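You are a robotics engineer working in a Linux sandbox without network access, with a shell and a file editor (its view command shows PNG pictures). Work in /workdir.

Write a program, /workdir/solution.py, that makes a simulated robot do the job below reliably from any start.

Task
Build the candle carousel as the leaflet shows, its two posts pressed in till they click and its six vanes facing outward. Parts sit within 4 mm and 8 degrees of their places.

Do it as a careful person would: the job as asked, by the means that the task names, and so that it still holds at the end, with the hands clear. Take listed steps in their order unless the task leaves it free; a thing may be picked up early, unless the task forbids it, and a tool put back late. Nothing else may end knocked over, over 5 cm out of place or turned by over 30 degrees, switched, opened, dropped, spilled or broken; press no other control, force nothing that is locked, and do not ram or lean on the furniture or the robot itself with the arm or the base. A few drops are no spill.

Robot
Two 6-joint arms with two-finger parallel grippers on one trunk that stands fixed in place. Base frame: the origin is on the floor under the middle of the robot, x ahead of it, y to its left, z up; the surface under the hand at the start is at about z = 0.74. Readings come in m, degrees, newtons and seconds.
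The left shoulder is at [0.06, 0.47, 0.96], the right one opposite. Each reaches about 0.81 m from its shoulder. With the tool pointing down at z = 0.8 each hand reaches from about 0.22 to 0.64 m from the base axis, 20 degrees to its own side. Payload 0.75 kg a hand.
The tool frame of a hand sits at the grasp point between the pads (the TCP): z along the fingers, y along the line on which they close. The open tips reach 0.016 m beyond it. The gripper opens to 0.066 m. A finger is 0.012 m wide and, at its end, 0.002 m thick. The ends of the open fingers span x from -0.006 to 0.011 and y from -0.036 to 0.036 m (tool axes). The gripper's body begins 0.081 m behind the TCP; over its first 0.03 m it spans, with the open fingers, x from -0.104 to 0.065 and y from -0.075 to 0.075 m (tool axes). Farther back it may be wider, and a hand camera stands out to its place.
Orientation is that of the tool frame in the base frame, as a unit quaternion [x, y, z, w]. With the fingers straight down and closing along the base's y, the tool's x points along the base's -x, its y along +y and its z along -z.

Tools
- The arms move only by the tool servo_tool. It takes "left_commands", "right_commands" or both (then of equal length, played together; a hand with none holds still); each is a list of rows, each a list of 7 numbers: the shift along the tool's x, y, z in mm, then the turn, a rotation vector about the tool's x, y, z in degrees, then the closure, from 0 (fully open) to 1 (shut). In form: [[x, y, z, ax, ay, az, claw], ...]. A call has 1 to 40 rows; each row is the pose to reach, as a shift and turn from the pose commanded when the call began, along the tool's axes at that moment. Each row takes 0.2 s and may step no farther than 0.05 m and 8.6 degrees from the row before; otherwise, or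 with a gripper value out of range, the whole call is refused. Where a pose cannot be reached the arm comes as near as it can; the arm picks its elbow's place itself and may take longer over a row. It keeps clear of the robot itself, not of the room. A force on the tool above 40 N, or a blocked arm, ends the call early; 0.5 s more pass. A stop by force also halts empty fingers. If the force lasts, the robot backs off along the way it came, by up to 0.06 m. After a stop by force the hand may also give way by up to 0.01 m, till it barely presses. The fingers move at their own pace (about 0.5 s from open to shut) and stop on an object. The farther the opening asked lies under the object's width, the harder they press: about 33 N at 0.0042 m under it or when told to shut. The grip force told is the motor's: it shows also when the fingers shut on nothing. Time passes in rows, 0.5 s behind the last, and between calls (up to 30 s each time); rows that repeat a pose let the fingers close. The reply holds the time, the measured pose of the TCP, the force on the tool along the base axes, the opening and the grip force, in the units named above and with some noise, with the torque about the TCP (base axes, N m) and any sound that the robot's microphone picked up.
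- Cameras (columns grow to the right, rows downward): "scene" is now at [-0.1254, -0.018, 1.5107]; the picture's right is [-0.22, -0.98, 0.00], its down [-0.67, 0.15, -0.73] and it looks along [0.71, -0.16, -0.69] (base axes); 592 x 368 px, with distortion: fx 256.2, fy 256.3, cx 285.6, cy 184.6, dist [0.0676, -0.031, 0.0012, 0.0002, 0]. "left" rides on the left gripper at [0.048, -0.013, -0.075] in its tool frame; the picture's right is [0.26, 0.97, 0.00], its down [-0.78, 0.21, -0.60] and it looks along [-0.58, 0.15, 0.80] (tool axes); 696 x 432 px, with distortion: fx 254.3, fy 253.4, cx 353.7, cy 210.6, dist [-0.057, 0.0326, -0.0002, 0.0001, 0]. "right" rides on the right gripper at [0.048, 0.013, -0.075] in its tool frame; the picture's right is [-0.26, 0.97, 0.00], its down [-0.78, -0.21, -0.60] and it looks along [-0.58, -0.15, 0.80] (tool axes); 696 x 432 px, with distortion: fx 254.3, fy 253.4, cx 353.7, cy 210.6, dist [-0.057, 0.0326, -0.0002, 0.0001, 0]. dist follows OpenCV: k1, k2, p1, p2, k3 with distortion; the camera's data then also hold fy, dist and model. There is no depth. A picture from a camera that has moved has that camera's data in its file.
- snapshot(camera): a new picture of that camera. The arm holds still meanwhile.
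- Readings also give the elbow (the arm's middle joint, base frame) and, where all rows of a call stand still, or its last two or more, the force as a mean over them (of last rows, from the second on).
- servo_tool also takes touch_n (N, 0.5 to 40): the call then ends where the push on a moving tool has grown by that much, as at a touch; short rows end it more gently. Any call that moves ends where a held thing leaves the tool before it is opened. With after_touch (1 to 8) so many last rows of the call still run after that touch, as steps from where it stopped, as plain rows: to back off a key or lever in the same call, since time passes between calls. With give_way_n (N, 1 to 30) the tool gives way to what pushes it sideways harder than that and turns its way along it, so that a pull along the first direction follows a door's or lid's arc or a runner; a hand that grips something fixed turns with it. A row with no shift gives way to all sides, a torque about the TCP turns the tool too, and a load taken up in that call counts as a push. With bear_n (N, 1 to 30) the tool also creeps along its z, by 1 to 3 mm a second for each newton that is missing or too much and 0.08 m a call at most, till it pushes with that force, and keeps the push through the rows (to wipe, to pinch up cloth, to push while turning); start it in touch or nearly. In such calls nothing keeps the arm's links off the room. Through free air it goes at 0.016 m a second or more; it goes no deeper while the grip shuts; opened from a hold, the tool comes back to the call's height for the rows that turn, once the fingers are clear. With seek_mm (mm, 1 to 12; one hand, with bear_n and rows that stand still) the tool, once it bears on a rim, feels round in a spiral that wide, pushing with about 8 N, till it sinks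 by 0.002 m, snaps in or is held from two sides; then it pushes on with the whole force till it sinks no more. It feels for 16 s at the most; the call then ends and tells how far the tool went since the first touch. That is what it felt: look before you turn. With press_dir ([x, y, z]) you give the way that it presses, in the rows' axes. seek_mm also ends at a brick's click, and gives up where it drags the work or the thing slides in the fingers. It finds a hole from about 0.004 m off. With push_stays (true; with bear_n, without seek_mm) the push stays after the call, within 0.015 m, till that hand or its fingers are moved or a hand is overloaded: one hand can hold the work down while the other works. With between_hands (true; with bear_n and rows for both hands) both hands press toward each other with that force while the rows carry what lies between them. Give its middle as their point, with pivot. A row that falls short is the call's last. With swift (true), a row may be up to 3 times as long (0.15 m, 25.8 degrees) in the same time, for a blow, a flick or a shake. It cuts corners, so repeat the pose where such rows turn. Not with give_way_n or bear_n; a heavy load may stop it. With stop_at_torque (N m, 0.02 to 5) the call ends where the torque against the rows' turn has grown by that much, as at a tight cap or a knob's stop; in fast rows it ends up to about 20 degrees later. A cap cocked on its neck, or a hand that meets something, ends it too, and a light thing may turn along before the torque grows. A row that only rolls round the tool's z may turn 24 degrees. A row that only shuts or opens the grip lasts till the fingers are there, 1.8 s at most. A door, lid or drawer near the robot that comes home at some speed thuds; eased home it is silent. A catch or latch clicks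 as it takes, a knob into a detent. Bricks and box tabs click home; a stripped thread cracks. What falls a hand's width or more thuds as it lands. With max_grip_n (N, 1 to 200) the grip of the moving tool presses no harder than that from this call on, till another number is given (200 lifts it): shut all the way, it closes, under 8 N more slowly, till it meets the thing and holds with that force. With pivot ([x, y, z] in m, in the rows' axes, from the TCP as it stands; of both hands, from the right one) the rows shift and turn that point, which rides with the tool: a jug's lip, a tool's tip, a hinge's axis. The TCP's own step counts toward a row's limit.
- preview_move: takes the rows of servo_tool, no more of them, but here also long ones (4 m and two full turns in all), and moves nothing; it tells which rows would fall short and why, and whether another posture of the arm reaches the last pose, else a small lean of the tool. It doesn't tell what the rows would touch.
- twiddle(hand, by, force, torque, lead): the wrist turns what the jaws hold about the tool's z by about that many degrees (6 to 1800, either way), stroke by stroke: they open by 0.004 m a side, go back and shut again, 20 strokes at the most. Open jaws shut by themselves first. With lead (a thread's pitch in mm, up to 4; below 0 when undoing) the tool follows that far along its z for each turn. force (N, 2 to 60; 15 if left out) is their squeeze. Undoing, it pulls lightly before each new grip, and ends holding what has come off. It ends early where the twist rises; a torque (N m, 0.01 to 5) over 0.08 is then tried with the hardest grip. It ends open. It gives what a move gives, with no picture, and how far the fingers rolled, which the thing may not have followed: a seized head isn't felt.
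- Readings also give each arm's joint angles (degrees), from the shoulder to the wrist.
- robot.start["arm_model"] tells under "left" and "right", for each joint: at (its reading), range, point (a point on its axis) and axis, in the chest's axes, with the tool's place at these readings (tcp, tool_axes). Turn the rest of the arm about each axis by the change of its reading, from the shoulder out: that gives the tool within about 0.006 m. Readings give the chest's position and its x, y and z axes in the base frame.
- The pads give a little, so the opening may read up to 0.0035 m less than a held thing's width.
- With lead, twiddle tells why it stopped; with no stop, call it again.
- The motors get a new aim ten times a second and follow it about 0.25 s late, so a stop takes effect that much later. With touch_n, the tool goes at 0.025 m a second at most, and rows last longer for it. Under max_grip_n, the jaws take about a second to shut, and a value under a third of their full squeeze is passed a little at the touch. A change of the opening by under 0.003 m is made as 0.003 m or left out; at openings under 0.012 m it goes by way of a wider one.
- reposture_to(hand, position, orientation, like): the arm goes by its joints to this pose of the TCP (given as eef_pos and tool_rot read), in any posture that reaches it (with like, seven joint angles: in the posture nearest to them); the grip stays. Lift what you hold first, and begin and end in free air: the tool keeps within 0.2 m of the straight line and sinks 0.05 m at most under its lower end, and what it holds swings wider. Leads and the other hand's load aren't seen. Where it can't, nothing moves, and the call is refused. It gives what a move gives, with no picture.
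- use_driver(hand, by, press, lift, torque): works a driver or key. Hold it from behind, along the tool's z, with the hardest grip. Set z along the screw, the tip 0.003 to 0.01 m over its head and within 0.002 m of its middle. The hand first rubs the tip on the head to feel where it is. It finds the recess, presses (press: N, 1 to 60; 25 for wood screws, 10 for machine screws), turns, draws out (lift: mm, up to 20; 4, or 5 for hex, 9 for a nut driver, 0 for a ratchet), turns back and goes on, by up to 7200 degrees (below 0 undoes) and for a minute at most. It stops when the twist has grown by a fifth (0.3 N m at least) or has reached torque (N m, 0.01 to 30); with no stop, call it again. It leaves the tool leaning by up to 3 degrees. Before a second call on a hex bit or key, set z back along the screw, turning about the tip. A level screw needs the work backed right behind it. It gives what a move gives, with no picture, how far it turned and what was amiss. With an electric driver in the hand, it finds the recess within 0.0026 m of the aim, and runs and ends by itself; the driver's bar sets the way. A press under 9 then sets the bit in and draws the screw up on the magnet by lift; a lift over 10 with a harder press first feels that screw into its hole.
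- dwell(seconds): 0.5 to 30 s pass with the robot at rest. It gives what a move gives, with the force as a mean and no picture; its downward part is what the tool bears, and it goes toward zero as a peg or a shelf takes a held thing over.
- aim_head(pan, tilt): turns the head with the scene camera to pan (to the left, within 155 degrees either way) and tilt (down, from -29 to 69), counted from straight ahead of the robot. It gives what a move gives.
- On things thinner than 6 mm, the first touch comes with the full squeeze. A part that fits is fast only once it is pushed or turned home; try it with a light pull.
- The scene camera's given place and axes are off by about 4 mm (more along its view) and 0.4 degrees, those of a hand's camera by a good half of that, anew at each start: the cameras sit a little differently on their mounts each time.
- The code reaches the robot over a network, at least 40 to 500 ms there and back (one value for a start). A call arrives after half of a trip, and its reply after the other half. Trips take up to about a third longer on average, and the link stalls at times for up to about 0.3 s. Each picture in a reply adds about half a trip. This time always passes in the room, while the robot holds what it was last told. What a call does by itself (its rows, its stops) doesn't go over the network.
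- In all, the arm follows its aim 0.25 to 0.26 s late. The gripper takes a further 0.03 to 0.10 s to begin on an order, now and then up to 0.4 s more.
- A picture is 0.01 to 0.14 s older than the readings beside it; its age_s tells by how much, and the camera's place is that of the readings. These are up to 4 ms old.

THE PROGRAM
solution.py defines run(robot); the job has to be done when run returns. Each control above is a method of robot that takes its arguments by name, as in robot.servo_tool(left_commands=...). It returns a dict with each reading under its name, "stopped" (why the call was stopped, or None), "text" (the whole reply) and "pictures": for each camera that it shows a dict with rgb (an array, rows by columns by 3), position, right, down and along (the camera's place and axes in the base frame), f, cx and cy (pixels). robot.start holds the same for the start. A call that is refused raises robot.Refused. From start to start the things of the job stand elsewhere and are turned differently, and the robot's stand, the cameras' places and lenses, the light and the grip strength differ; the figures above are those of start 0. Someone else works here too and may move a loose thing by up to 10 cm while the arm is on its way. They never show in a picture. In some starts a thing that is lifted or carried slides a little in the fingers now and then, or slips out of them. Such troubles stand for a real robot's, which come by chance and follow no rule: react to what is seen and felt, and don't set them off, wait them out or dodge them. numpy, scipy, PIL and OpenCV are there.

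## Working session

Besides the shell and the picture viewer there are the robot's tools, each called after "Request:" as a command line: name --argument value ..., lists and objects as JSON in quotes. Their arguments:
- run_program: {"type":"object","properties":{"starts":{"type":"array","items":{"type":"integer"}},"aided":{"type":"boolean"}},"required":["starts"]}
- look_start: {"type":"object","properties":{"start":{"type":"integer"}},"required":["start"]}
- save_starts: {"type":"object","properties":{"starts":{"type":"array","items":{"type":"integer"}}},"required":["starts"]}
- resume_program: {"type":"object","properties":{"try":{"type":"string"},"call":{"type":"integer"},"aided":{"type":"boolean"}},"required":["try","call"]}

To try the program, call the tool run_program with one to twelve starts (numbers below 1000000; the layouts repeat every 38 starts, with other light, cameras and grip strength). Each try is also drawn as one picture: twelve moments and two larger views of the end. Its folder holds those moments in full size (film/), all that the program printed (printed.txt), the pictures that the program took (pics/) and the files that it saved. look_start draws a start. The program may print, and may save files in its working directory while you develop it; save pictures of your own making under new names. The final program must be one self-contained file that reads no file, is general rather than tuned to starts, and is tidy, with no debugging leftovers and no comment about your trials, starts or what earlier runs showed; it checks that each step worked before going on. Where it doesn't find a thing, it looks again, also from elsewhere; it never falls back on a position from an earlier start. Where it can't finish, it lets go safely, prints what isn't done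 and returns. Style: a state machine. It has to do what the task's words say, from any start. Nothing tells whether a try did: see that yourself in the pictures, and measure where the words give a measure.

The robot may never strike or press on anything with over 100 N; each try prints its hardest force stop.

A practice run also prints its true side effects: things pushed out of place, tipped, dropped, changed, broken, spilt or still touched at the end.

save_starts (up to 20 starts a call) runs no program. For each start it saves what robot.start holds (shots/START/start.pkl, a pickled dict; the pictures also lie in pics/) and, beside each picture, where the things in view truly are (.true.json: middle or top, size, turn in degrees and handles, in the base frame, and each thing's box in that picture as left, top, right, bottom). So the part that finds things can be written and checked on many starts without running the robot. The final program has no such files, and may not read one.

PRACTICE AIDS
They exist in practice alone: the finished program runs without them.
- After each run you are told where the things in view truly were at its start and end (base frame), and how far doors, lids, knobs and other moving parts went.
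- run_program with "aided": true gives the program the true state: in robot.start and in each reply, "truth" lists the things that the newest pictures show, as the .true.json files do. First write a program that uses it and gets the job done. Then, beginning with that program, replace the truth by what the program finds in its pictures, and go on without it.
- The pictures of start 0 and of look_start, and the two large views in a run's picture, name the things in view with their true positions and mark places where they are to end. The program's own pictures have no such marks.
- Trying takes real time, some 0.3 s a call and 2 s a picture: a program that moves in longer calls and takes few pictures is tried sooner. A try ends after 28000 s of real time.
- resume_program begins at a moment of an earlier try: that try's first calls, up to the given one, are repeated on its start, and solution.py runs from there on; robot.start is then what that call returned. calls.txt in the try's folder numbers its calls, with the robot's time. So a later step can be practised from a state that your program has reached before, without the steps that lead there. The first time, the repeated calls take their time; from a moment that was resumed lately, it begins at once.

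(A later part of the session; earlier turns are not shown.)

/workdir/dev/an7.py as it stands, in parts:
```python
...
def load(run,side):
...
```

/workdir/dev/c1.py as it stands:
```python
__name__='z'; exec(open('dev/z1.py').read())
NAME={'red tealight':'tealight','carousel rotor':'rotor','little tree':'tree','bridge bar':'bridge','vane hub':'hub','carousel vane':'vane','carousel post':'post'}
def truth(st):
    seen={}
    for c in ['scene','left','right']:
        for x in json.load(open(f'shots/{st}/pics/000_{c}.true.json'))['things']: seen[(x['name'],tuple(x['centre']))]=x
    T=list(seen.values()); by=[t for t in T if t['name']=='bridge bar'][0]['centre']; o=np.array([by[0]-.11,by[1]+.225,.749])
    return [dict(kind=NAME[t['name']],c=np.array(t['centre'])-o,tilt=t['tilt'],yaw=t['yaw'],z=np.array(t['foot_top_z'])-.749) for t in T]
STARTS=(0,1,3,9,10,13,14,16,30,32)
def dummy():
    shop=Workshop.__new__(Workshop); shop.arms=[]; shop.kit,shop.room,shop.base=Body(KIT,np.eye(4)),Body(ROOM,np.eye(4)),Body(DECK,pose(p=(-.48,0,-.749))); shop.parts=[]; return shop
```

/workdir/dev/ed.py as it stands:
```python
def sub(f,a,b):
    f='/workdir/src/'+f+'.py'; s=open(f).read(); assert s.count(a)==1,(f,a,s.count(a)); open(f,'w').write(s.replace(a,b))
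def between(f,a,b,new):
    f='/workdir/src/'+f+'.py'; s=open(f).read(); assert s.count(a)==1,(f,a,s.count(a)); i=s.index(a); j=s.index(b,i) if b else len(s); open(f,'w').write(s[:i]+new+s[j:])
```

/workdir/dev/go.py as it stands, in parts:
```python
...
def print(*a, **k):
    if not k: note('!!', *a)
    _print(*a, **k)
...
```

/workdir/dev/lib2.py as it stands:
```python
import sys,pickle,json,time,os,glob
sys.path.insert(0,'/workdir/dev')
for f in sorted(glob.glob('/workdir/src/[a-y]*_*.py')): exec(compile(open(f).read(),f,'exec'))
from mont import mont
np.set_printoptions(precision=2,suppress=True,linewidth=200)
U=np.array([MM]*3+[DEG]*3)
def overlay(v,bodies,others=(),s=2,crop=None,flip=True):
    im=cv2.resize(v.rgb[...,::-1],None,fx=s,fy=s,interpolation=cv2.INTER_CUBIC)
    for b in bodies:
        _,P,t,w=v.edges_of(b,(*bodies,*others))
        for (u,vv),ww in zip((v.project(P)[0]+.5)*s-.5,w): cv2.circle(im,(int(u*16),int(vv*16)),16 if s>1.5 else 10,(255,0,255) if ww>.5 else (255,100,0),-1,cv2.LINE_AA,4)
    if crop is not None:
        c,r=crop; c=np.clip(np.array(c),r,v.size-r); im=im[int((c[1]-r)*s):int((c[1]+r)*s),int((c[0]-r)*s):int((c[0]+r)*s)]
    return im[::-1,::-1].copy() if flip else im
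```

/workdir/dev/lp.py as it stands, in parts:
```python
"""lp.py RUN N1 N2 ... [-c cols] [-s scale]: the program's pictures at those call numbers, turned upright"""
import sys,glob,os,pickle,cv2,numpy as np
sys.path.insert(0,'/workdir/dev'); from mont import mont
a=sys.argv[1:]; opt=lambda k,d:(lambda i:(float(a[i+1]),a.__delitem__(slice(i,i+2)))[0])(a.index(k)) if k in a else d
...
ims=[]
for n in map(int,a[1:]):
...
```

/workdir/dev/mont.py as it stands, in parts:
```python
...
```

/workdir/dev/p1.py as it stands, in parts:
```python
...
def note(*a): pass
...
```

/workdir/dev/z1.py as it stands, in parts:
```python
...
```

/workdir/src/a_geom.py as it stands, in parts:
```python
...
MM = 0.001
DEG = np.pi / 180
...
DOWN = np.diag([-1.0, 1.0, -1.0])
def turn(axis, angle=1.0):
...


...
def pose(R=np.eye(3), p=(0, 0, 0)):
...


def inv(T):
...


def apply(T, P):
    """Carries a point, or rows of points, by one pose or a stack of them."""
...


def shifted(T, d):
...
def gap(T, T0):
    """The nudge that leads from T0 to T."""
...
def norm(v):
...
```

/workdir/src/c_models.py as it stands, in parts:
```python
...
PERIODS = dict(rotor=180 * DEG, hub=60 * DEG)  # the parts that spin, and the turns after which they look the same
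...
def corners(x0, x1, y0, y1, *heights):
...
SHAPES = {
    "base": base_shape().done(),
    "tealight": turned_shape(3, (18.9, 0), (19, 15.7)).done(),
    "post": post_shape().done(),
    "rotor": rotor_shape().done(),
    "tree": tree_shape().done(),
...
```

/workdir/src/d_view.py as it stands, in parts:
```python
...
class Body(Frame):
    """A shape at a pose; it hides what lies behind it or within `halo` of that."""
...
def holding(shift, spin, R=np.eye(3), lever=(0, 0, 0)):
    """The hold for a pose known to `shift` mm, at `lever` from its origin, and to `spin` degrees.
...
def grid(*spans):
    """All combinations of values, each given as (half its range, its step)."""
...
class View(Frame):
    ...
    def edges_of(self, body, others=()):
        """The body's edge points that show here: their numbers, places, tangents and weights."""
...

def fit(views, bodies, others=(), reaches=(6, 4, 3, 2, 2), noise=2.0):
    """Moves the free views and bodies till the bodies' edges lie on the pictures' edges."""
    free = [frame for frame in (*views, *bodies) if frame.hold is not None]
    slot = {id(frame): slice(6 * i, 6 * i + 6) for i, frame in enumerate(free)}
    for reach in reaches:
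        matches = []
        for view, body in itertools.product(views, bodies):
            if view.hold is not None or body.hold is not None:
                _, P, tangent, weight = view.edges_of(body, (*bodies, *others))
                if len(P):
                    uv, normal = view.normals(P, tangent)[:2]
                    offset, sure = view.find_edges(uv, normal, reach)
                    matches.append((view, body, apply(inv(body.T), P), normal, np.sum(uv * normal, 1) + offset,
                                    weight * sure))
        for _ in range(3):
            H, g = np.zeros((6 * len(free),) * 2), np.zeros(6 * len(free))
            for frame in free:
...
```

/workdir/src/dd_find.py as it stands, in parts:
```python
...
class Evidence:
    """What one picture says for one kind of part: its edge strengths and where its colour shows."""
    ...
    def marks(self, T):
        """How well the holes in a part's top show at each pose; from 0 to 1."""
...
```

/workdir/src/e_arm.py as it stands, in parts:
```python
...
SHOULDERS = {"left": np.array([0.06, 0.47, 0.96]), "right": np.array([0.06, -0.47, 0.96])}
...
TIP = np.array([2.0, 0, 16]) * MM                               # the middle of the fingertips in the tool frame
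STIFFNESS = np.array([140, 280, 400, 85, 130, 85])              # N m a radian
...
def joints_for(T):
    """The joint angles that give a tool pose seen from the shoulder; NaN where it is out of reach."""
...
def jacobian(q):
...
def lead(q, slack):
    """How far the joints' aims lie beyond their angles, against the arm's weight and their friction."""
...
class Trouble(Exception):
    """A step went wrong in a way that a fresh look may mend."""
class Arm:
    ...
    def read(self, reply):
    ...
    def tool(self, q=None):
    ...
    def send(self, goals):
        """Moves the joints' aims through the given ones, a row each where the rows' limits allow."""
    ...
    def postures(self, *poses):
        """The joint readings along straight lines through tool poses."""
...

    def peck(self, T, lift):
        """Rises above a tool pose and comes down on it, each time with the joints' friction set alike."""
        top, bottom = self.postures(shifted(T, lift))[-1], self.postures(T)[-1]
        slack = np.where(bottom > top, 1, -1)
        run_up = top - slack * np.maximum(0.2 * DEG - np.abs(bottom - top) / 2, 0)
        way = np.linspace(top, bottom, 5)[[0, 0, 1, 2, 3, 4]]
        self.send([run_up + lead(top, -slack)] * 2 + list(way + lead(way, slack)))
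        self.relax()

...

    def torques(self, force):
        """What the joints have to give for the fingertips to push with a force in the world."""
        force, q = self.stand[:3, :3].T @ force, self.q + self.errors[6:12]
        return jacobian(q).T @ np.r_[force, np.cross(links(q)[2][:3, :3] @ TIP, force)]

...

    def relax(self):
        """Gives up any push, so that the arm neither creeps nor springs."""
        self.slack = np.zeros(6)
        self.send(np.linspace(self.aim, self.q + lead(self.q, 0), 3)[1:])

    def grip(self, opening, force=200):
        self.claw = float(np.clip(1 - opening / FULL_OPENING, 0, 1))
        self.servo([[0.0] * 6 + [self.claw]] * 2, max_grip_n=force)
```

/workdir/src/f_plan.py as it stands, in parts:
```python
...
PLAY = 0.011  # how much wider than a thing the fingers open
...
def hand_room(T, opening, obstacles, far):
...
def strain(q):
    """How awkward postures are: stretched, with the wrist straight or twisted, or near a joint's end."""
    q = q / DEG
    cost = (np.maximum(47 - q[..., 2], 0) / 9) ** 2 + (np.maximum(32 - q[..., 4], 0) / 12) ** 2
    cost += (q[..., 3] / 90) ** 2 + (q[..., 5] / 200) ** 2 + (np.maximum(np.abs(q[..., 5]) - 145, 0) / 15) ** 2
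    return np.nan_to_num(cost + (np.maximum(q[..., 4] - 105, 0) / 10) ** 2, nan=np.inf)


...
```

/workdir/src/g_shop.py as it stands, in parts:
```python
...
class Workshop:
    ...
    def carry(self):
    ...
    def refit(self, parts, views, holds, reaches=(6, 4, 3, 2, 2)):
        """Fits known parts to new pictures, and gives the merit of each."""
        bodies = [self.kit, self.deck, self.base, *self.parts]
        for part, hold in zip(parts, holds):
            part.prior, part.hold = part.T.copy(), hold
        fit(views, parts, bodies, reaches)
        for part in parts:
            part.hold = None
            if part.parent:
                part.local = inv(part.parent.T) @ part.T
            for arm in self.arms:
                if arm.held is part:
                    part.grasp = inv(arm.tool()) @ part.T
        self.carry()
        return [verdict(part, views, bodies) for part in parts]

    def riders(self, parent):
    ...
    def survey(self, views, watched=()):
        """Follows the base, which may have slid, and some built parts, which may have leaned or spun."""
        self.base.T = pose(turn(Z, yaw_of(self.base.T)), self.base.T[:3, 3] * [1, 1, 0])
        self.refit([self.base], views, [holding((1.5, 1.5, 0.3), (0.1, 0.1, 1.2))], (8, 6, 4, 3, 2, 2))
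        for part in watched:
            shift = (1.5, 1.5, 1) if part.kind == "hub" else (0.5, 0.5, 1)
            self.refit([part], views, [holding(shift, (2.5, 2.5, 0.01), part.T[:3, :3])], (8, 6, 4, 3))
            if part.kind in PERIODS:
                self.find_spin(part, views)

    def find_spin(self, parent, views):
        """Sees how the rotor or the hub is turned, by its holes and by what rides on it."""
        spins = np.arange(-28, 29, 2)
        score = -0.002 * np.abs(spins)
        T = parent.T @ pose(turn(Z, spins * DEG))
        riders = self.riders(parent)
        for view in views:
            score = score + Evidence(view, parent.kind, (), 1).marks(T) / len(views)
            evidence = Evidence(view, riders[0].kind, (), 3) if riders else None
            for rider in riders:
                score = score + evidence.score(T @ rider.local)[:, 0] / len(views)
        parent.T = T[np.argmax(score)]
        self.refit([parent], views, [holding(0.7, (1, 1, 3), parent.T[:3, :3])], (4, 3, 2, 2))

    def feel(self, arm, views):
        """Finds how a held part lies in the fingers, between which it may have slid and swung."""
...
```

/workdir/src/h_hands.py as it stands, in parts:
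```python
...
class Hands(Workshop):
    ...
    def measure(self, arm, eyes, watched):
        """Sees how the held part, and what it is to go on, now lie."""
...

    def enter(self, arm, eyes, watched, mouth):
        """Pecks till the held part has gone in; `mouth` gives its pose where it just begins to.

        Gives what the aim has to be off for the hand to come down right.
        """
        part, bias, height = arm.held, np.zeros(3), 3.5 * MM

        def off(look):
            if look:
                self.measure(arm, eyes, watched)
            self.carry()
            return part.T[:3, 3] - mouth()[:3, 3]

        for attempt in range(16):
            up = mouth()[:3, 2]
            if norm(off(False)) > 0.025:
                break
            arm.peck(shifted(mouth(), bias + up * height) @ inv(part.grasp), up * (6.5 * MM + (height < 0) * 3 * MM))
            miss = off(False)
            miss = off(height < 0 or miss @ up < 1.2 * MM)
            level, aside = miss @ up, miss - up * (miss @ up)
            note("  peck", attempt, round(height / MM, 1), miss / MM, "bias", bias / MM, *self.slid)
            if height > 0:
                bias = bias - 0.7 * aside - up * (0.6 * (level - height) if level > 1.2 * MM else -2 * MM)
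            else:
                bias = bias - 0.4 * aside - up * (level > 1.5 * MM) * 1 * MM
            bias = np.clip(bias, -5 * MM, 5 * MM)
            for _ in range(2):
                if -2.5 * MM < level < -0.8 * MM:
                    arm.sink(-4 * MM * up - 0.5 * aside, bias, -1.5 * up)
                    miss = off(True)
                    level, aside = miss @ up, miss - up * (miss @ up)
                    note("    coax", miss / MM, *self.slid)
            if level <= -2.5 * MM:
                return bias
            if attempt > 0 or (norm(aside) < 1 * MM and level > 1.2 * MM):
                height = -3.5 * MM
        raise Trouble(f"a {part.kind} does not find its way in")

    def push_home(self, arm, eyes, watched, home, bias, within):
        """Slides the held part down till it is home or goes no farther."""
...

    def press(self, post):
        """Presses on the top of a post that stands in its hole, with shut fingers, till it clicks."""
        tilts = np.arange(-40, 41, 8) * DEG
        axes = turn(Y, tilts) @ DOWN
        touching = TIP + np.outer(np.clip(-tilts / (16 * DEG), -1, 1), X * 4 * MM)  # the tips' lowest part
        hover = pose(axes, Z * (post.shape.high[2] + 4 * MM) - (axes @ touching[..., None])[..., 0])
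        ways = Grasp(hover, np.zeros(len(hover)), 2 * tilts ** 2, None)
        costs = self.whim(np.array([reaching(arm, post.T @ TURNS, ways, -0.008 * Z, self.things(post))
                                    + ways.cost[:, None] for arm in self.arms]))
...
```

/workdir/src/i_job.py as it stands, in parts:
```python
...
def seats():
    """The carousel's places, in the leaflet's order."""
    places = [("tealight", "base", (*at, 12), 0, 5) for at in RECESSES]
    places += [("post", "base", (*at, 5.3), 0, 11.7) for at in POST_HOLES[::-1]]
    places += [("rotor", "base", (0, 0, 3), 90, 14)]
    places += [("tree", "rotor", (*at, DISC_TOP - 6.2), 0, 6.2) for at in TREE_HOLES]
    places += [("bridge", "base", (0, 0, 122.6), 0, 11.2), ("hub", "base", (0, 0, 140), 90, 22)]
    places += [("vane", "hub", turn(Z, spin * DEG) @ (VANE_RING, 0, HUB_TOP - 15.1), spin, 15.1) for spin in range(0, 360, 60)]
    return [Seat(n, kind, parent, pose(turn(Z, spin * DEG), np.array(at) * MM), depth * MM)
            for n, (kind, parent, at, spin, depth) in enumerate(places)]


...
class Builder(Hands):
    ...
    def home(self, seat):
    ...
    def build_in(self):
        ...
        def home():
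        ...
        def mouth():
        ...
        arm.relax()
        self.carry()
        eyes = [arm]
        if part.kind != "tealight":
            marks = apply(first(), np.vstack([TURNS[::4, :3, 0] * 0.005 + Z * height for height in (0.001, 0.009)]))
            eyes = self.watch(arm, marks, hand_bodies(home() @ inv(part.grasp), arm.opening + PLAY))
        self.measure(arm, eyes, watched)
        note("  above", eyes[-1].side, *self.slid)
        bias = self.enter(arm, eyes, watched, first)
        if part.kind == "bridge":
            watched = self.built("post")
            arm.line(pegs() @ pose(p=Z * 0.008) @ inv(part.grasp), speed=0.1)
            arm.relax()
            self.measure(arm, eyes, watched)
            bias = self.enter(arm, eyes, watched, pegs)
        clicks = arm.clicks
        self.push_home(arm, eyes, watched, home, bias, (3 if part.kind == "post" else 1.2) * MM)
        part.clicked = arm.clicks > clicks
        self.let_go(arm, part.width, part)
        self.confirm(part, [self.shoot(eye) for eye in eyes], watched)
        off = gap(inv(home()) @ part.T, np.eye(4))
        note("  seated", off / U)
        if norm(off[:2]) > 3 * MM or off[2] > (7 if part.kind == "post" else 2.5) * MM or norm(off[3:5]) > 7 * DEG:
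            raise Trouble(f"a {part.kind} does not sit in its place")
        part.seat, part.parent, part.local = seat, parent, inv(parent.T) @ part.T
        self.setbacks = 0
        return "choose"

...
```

```bash
cd /workdir; cat > dev/k4.py <<'E'
exec(open('dev/lib2.py').read())
def state(o,side):
    T=pose(Rotation.from_quat(o[side+'_tool_rot']).as_matrix(),o[side+'_eef_pos']); q=joints_for(inv(pose(p=SHOULDERS[side]))@T)
    return q,-jacobian(q).T@np.r_[o.get(side+'_mean force',o[side+'_contact_force']),o[side+'_wrist_torque']],T
if __name__=='__main__':
    run,side,a,b=sys.argv[1],sys.argv[2],int(sys.argv[3]),int(sys.argv[4]); last=None
    for n,name,kw,o in pickle.load(open(f'runs/{run}/log.pkl','rb'))['calls']:
        if name!='servo_tool': continue
        q,t,T=state(o,side)
        if last and a<=n<=b:
            r=kw.get(side+'_commands'); print(n,'%.1f'%o['time_s'],'rows %2d'%len(r) if r else '   -   ','dq',((q-last[0])/DEG)[[0,1,2,4]].round(1),'dz %.1f'%((T-last[2])[2,3]/MM),'tau',t[[0,1,2,3,4]].round(1),'cmd dz %.1f'%((T[:3,:3]@np.array(r[-1][:3]))[2]) if r else '')
        last=q,t,T
    print(q/DEG)
E
python dev/k4.py 024_start3 left 570 606
```

```text
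571 833.1 rows  5 dq [ 0.8  6.  -8.4  1.5] dz -19.4 tau [-1.2  0.2 -2.   0.2 -1.4] cmd dz -19.2
572 834.3 rows  3 dq [ 0.6  2.8 -4.5  0.7] dz -6.4 tau [-1.4  0.  -2.3  0.2 -1.8] cmd dz -7.5
573 835.3 rows  2 dq [-0.   0.1 -0.5  0.6] dz 1.5 tau [-1.1 -1.1 -1.9  0.1 -1.2] cmd dz 13.1
575 837.5 rows  7 dq [-1.1 -5.5  8.  -0.4] dz 13.9 tau [ 1.6 -1.   2.  -0.1  1.7] cmd dz 30.2
576 838.6 rows  3 dq [ 0.6  2.5 -3.6 -0.1] dz -6.4 tau [-0.9 -0.2 -2.5  0.2 -1.9] cmd dz -32.6
577 839.8 rows  3 dq [ 0.4  2.6 -3.2 -0.1] dz -9.6 tau [-0.9 -0.5 -2.6  0.3 -1.8] cmd dz -10.1
578 840.8 rows  2 dq [ 0.   0.1 -0.4  0.1] dz 1.1 tau [-0.8 -1.  -2.   0.2 -1.1] cmd dz 13.1
580 842.1 rows  2 dq [ 0.2 -0.1 -0.1 -0.1] dz 1.9 tau [-0.8 -0.3 -1.3  0.1 -0.9] cmd dz 0.0
581 843.9 rows  6 dq [-0.  -2.1 -1.   2.7] dz 24.6 tau [ 0.2 -3.1 -1.5  0.3  0.1] cmd dz 48.8
583 849.8 rows 24 dq [-10.9   5.1 -17.2  -0.8] dz 38.8 tau [-0.7 -1.3 -3.1  0.  -2.4] cmd dz 9.8
584 851.7 rows  7 dq [-0.1  0.2  4.3 -2.6] dz -28.9 tau [-0.3  1.8  1.6 -0.1  0.7] cmd dz -31.6
585 852.7 rows  2 dq [ 0.  -0.  -0.   0.1] dz 0.6 tau [0.4 0.2 0.9 0.  0.6] cmd dz 18.8
586 856.6    -    dq [-0.  -0.1  0.3 -0.4] dz 0.1 tau [0.2 0.6 1.4 0.  1. ] 
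587 857.5    -    dq [-0. -0.  0. -0.] dz -0.1 tau [-0.   0.2  1.1 -0.   0.8] 
590 861.9 rows  8 dq [ 0.4  4.1 -7.8  5.2] dz -6.7 tau [-0.3  1.5  0.6 -0.1 -0.1] cmd dz -24.7
591 862.9 rows  2 dq [ 0.  -0.1 -0.9  0.7] dz 6.0 tau [-0.4 -1.7 -2.6 -0.  -2. ] cmd dz 19.1
592 865.0 rows  8 dq [ 0.4 -0.5  3.6 -3.4] dz -13.0 tau [-0.5  3.4  2.9 -0.2  1.5] cmd dz -22.5
593 866.1 rows  2 dq [-0.1  0.1 -1.3  1.1] dz 5.5 tau [ 0.4 -1.2 -1.8  0.1 -1.4] cmd dz 15.6
594 868.3 rows  8 dq [-0.2 -0.9  3.  -2. ] dz -5.6 tau [-1.4  1.2 -1.2 -0.2 -1.5] cmd dz -21.5
595 869.3 rows  2 dq [-0.   0.1 -0.6  0.8] dz 2.1 tau [-0.2  0.2  0.1  0.  -0. ] cmd dz 21.4
598 872.7 rows  8 dq [-1.9 -1.4  7.1 -8. ] dz -8.1 tau [-1.8  0.8 -1.5 -0.1 -1.6] cmd dz -24.5
599 873.7 rows  2 dq [-0.   0.  -0.3  0.2] dz 1.5 tau [-0.1 -1.  -1.6  0.1 -0.9] cmd dz 17.8
602 875.4 rows  2 dq [ 0.1  0.1 -1.4  0.8] dz 6.9 tau [-0.7 -0.8 -2.   0.  -1.3] cmd dz 1.4
603 876.8 rows  2 dq [-0.   0.  -0.2  0.2] dz 0.4 tau [-0.4 -0.9 -2.   0.1 -1.4] cmd dz 0.0
604 878.6 rows  6 dq [ -0.9 -10.4  16.2  -4.4] dz 22.7 tau [ 0.7 -2.   1.5 -0.   1.3] cmd dz 44.5
[-76.91  52.25  63.74  98.65  59.22 -74.92]
```

```bash
cd /workdir
python - <<'E'
exec(open('dev/ed.py').read())
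sub('f_plan','(np.maximum(47 - q[..., 2], 0) / 9) ** 2','(np.maximum(56 - q[..., 2], 0) / 11) ** 2')
between('e_arm','    def peck(self','    def torques(self','''    def peck(self, T, lift, touching):
        """Rises above a tool pose and comes down on it, each time with the joints' friction set alike.

        Where it ends beside its way, or short of it without `touching`, the aims are taken to be off by that.
        """
        top, bottom = self.postures(shifted(T, lift))[-1], self.postures(T)[-1]
        slack = np.where(bottom > top, 1, -1)
        run_up = top - slack * np.maximum(0.2 * DEG - np.abs(bottom - top) / 2, 0)
        way = np.linspace(top, bottom, 5)[[0, 0, 1, 2, 3, 4]]
        self.send([run_up + lead(top, -slack)] * 2 + list(way + lead(way, slack)))
        short = (self.tool() - T)[:3, 3] @ lift / (lift @ lift)
        if touching:
            self.aim = self.aim + 0.4 * (self.q - bottom - min(short, 0.5) * (short > 0) * (top - bottom))
        else:
            self.aim = self.aim + 0.65 * (self.q - bottom)
        self.relax()

    def sink(self, shift, force=np.zeros(3)):
        """Moves on slowly from where the tool is, with a push behind it."""
        start, end = self.q, self.postures(shifted(self.tool(), shift))[-1]
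        slack = np.clip((end - start) / (0.02 * DEG * norm(shift) / MM), -1, 1)
        way = np.linspace(start, end, 2 + int(norm(shift) / (2.5 * MM)))
        self.send(way + lead(way, slack) + self.torques(force) / STIFFNESS)
        self.relax()

''')
between('e_arm','    def relax(self','    def grip(self','''    def relax(self):
        """Gives up any push, so that the arm neither creeps nor springs; a joint that moves tells of a wrong aim."""
        self.slack = np.zeros(6)
        for _ in range(2):
            before, idle = self.q, self.q + lead(self.q, 0)
            if np.abs(idle - self.aim).max() > 0.12 * DEG:
                self.send(np.linspace(self.aim, idle, 3)[1:])
            moved = np.abs(self.q - before) > 0.35 * DEG
            self.aim = np.where(moved, self.q + lead(self.q, 0.7 * np.sign(self.q - before)), self.aim)
            if not moved.any():
                break

''')
between('h_hands','    def enter(self','    def press(self','''    def enter(self, arm, eyes, watched, mouth):
        """Pecks till the held part has gone in; `mouth` gives its pose where it just begins to."""
        part, height = arm.held, 3.5 * MM

        def off(look):
            """How far the part is above the mouth, and beside it."""
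            if look:
                self.measure(arm, eyes, watched)
            self.carry()
            miss, up = (part.T - mouth())[:3, 3], mouth()[:3, 2]
            return miss @ up, miss - up * (miss @ up)

        for attempt in range(16):
            up = mouth()[:3, 2]
            if norm(off(False)[1]) > 0.02:
                break
            arm.peck(shifted(mouth(), up * height) @ inv(part.grasp), up * (6.5 + 3 * (height < 0)) * MM, height < 0)
            level, aside = off(height < 0 or off(False)[0] < 1.2 * MM)
            note("  peck", attempt, round(height / MM, 1), np.r_[aside[:2], level] / MM, *self.slid)
            for _ in range(2):
                if -2.5 * MM < level < -0.8 * MM:
                    arm.sink(-4 * MM * up - 0.5 * aside, -1.5 * up)
                    level, aside = off(True)
                    note("    coax", np.r_[aside[:2], level] / MM, *self.slid)
            if level <= -2.5 * MM:
                return
            if attempt > 0 or (norm(aside) < 1 * MM and level > 1.2 * MM):
                height = -3.5 * MM
        raise Trouble(f"a {part.kind} does not find its way in")

    def push_home(self, arm, eyes, watched, home, within):
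        """Slides the held part down till it is home or goes no farther."""
        part, last = arm.held, np.inf
        for force in (0, 2, 4, 6):
            self.carry()
            up, miss = home()[:3, 2], (part.T - home())[:3, 3]
            if miss @ up < within or (last - miss @ up < 0.5 * MM and miss @ up < within + 1 * MM):
                break
            last = miss @ up
            arm.sink(-0.5 * miss - up * (0.5 * last + 1.5 * MM), -force * up)
            self.measure(arm, eyes, watched)
            note("  push", (part.T[:3, 3] - home()[:3, 3]) / MM, gap(part.T, home())[3:] / DEG, *self.slid)

''')
sub('i_job','bias = self.enter(arm, eyes, watched, first)','self.enter(arm, eyes, watched, first)')
sub('i_job','bias = self.enter(arm, eyes, watched, pegs)','self.enter(arm, eyes, watched, pegs)')
sub('i_job','home, bias, (3 if part.kind == "post" else 1.2) * MM)','home, (3 if part.kind == "post" else 1.3) * MM)')
sub('i_job','norm(off[:2]) > 3 * MM','norm(off[:2]) > 4.5 * MM')
sub('i_job','(0, 0, 122.6), 0, 11.2), ("hub", "base", (0, 0, 140), 90, 22)','(0, 0, 123), 0, 10.8), ("hub", "base", (0, 0, 143), 90, 19)')
sub('d_view','''def fit(views, bodies, others=(), reaches=(6, 4, 3, 2, 2), noise=2.0):
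    """Moves the free views and bodies till the bodies' edges lie on the pictures' edges."""''','''def fit(views, bodies, others=(), reaches=(6, 4, 3, 2, 2), riders=(), noise=2.0):
    """Moves the free views and bodies till the edges of the bodies, and of what rides on them, lie on the pictures'."""''')
sub('d_view','''        for view, body in itertools.product(views, bodies):
            if view.hold is not None or body.hold is not None:
                _, P, tangent, weight = view.edges_of(body, (*bodies, *others))''','''        for rider in riders:
            rider.T = rider.parent.T @ rider.local
        for view, shown in itertools.product(views, (*bodies, *riders)):
            body = shown.parent if shown in riders else shown
            if view.hold is not None or body.hold is not None:
                _, P, tangent, weight = view.edges_of(shown, (*bodies, *others))''')
sub('g_shop','''        fit(views, parts, bodies, reaches)
''','''        fit(views, parts, bodies, reaches, [rider for part in parts for rider in self.riders(part) if rider.kind not in PERIODS])
''')
sub('g_shop','''            self.refit([part], views, [holding(shift, (2.5, 2.5, 0.01), part.T[:3, :3])], (8, 6, 4, 3))
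            if part.kind in PERIODS:
                self.find_spin(part, views)''','''            if part.kind in PERIODS:
                self.find_spin(part, views)
            spin = 4 if part.kind in PERIODS else 0.01
            self.refit([part], views, [holding(shift, (2.5, 2.5, spin), part.T[:3, :3])], (8, 6, 4, 3, 2, 2))''')
sub('g_shop','''        parent.T = T[np.argmax(score)]
        self.refit([parent], views, [holding(0.7, (1, 1, 3), parent.T[:3, :3])], (4, 3, 2, 2))
''','''        parent.local = parent.local @ pose(turn(Z, spins[np.argmax(score)] * DEG))
        self.carry()
''')
sub('g_shop','Evidence(view, parent.kind, (), 1).marks(T)','Evidence(view, parent.kind, (), 2).marks(T)')
E
grep '==' runs/024_start3/notes.txt | tail -3
cat > dev/p2.py <<'E'
__name__='p'; exec(open('dev/p1.py').read())
def resting(rng,n):
    """vanes as they may lie on the flat mat"""
    sh=SHAPES['vane']; hull=ConvexHull(sh.corners); com=np.array([.012,0,.0235]); out=[]
    for eq,simp in zip(hull.equations,hull.simplices):
        a,b,c=sh.corners[simp]; p=com-eq[:3]*(com@eq[:3]+eq[3]); w=np.linalg.lstsq(np.c_[b-a,c-a],p-a,rcond=None)[0]
        if w.min()>-.02 and w.sum()<1.02 and all(eq[:3]@o<.999 for o in out): out.append(eq[:3])
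    return out
if len(sys.argv)>1:
    for nrm in resting(None,0): print(nrm.round(2),'tilt',np.degrees(np.arccos(-nrm[2])).round())
    for st in (0,3):
        for k,T in pickle.load(open(f'runs/020_start{st}/log.pkl','rb'))['shots'][max(n for n in pickle.load(open(f'runs/020_start{st}/log.pkl','rb'))['shots'] if n<60)]['parts']:
            if k=='vane': print(st,(T[:3,3]/MM).round(),'down in vane',-T[2,:3].round(2))
E
OMP_NUM_THREADS=1 python dev/p2.py 1
```

```text
== deliver n=882 t=1233.5 cpu=66
== build_in n=882 t=1233.5 cpu=66
== mend n=914 t=1269.7 cpu=71
[-0.17  0.99 -0.  ] tilt 90.0
[-0.01 -0.    1.  ] tilt 180.0
[ 0.15 -0.46  0.87] tilt 151.0
[-0.17 -0.99 -0.  ] tilt 90.0
[ 0.14 -0.52  0.84] tilt 147.0
[ 0.12 -0.6   0.79] tilt 142.0
[-1. -0.  0.] tilt 90.0
0 [-140. -150.    1.] down in vane [ 0.03  0.01 -1.  ]
0 [  18. -326.    7.] down in vane [-0.15  0.99 -0.04]
0 [  18. -326.    7.] down in vane [-0.16  0.99 -0.02]
0 [  18. -326.    7.] down in vane [-0.16  0.99 -0.02]
0 [  18. -326.    7.] down in vane [-0.16  0.99 -0.03]
0 [  18. -326.    7.] down in vane [-0.16  0.99 -0.01]
3 [  47. -271.    7.] down in vane [-0.17  0.99 -0.01]
3 [  47. -271.    7.] down in vane [-0.17  0.99 -0.  ]
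3 [ -56. -188.    7.] down in vane [-0.17  0.99 -0.01]
3 [ -56. -188.    7.] down in vane [-0.17  0.99 -0.  ]
3 [-164. -379.   -6.] down in vane [-0.17  0.92 -0.35]
3 [-182. -203.    2.] down in vane [-0.01  0.67 -0.74]
```

```bash
cd /workdir; cat > dev/p3.py <<'E'
__name__='p'; exec(open('dev/p1.py').read())
vane=[Body(SHAPES['vane'],np.eye(4))]
yy,zz=np.meshgrid(np.linspace(-5.5,5.5,12),np.linspace(15.5,34.5,20)); face=np.c_[0*yy.ravel(),yy.ravel(),zz.ravel()]*MM
for tilt in range(-80,81,10):
  for side in (0,180):
    R=turn(Z,90*DEG)@turn(Y,tilt*DEG)@turn(Z,side*DEG)@DOWN
    tips=grid((0,1),(6,.5),(7,.5))*MM+Z*.031; T=pose(R,tips-R@TIP)
    room=np.minimum(*[hand_room(T,w,vane,3*MM) for w in (.0145,.0115+PLAY)])
    loc=apply(inv(T),face)/MM; d=16-loc[...,2]; area=((d>0)&(d<12)&(loc[...,0]>-3.5-d*.44)&(loc[...,0]<7.5+d*.19)).sum(1)
    k=np.argmax(area*(room>1.2*MM)); print(tilt,side,R[:,2].round(2),'tip',tips[k]/MM,'area',area[k],'room %.1f'%(room[k]/MM))
E
OMP_NUM_THREADS=1 python dev/p3.py; python - <<'E'
exec(open('/workdir/dev/c1.py').read())
import collections
c=collections.Counter(); P=[]
for st in range(38):
    for t in truth(st):
        if t['kind']=='vane': c[int(round(t['tilt']/15)*15)]+=1; P.append(t['c'])
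print(sorted(c.items())); P=np.array(P)/MM; print(np.percentile(P,[0,5,25,50,75,95,100],axis=0).round())
E
```

```text
-80 0 [ 0.    0.98 -0.17] tip [ 0.   3.  35.5] area 42 room 1.4
-80 180 [ 0.    0.98 -0.17] tip [ 0.  6. 37.] area 55 room 1.3
-70 0 [ 0.    0.94 -0.34] tip [ 0.   1.5 34. ] area 39 room 1.4
-70 180 [ 0.    0.94 -0.34] tip [ 0.   4.5 35.5] area 47 room 1.3
-60 0 [ 0.    0.87 -0.5 ] tip [ 0.   1.5 33. ] area 41 room 1.3
-60 180 [ 0.    0.87 -0.5 ] tip [ 0.   3.5 34. ] area 46 room 1.2
-50 0 [ 0.    0.77 -0.64] tip [ 0.   1.5 32. ] area 46 room 1.2
-50 180 [ 0.    0.77 -0.64] tip [ 0.   2.5 32.5] area 49 room 1.2
-40 0 [ 0.    0.64 -0.77] tip [ 0.   0.5 30.5] area 54 room 1.3
-40 180 [ 0.    0.64 -0.77] tip [ 0.   1.5 31. ] area 56 room 1.3
-30 0 [ 0.    0.5  -0.87] tip [ 0.   0.5 29.5] area 65 room 1.4
-30 180 [ 0.    0.5  -0.87] tip [ 0.   1.5 30. ] area 66 room 1.3
-20 0 [ 0.    0.34 -0.94] tip [ 0.  -0.5 29.5] area 61 room 1.3
-20 180 [ 0.    0.34 -0.94] tip [ 0.   0.5 30. ] area 59 room 1.3
-10 0 [ 0.    0.17 -0.98] tip [ 0.  -2.5 29.5] area 51 room 1.3
-10 180 [ 0.    0.17 -0.98] tip [ 0.  -1.5 30. ] area 49 room 1.3
0 0 [ 0.  0. -1.] tip [ 0.  -4.5 29.5] area 48 room 1.3
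0 180 [ 0.  0. -1.] tip [ 0.  -4.5 29.5] area 45 room 1.3
10 0 [-0.   -0.17 -0.98] tip [ 0.  -6.  29.5] area 46 room 1.2
10 180 [-0.   -0.17 -0.98] tip [ 0.  -6.  29.5] area 41 room 1.2
20 0 [-0.   -0.34 -0.94] tip [ 0.  -6.  30.5] area 48 room 1.4
20 180 [-0.   -0.34 -0.94] tip [ 0.  -6.  30.5] area 40 room 1.4
30 0 [-0.   -0.5  -0.87] tip [ 0. -6. 31.] area 55 room 1.3
30 180 [-0.   -0.5  -0.87] tip [ 0. -6. 31.] area 45 room 1.3
40 0 [-0.   -0.64 -0.77] tip [ 0.  -5.5 32. ] area 57 room 1.3
40 180 [-0.   -0.64 -0.77] tip [ 0.  -6.  31.5] area 53 room 1.3
50 0 [-0.   -0.77 -0.64] tip [ 0. -6. 34.] area 45 room 1.4
50 180 [-0.   -0.77 -0.64] tip [ 0. -6. 32.] area 60 room 1.4
60 0 [-0.   -0.87 -0.5 ] tip [ 0.  -3.5 35. ] area 36 room 1.2
60 180 [-0.   -0.87 -0.5 ] tip [ 0. -6. 34.] area 48 room 1.5
70 0 [-0.   -0.94 -0.34] tip [ 0.  -2.5 36.5] area 29 room 1.4
70 180 [-0.   -0.94 -0.34] tip [ 0. -6. 36.] area 37 room 1.5
80 0 [-0.   -0.98 -0.17] tip [ 0.  -1.5 38. ] area 22 room 1.3
80 180 [-0.   -0.98 -0.17] tip [ 0.  -6.  37.5] area 33 room 1.3
[(0, 34), (15, 3), (30, 14), (45, 10), (60, 17), (75, 26), (90, 116), (105, 4), (120, 1), (150, 3)]
[[-195. -398.   -2.]
 [-170. -374.    1.]
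 [-138. -328.    9.]
 [ -79. -246.   12.]
 [  10. -156.   14.]
 [  66.  -35.   21.]
 [ 209.   65.   24.]]
```

```bash
cd /workdir; wc -l src/*.py dev/*.py
```

```text
    94 src/a_geom.py
   152 src/b_shape.py
   169 src/c_models.py
   218 src/d_view.py
   175 src/dd_find.py
   246 src/e_arm.py
   181 src/f_plan.py
   259 src/g_shop.py
   326 src/h_hands.py
   271 src/i_job.py
    12 dev/an1.py
    26 dev/an2.py
    27 dev/an3.py
    35 dev/an4.py
    20 dev/an5.py
    16 dev/an6.py
    37 dev/an7.py
    15 dev/an8.py
    17 dev/an9.py
    17 dev/b1.py
    74 dev/ba.py
    24 dev/base0.py
     4 dev/build.py
    11 dev/c1.py
    20 dev/c2.py
    12 dev/c3.py
    12 dev/c4.py
    12 dev/c5.py
     8 dev/c6.py
     7 dev/c7.py
     5 dev/cfg.py
    35 dev/e1.py
    25 dev/e2.py
    13 dev/e3.py
    28 dev/e4.py
    14 dev/e5.py
    17 dev/e6.py
    11 dev/e7.py
     4 dev/ed.py
    17 dev/g1.py
     9 dev/g2.py
    12 dev/g3.py
     8 dev/g4.py
    18 dev/g5.py
    16 dev/go.py
    27 dev/gr1.py
    22 dev/gr2.py
    21 dev/k1.py
    21 dev/k2.py
     8 dev/k3.py
    13 dev/k4.py
    64 dev/kin0.py
    11 dev/lf.py
    31 dev/lib.py
    14 dev/lib2.py
    12 dev/lp.py
    55 dev/models0.py
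    16 dev/mont.py
    30 dev/p1.py
    13 dev/p2.py
    10 dev/p3.py
    14 dev/plot.py
    20 dev/rect0.py
    51 dev/sf.py
     7 dev/sf1.py
    12 dev/sf2.py
    13 dev/sf3.py
    14 dev/show.py
    54 dev/spy.py
     6 dev/t1.py
    32 dev/t2.py
     5 dev/t3.py
    96 dev/x.py
    17 dev/z1.py
     9 dev/z2.py
    12 dev/z3.py
     7 dev/z4.py
  3466 total
```

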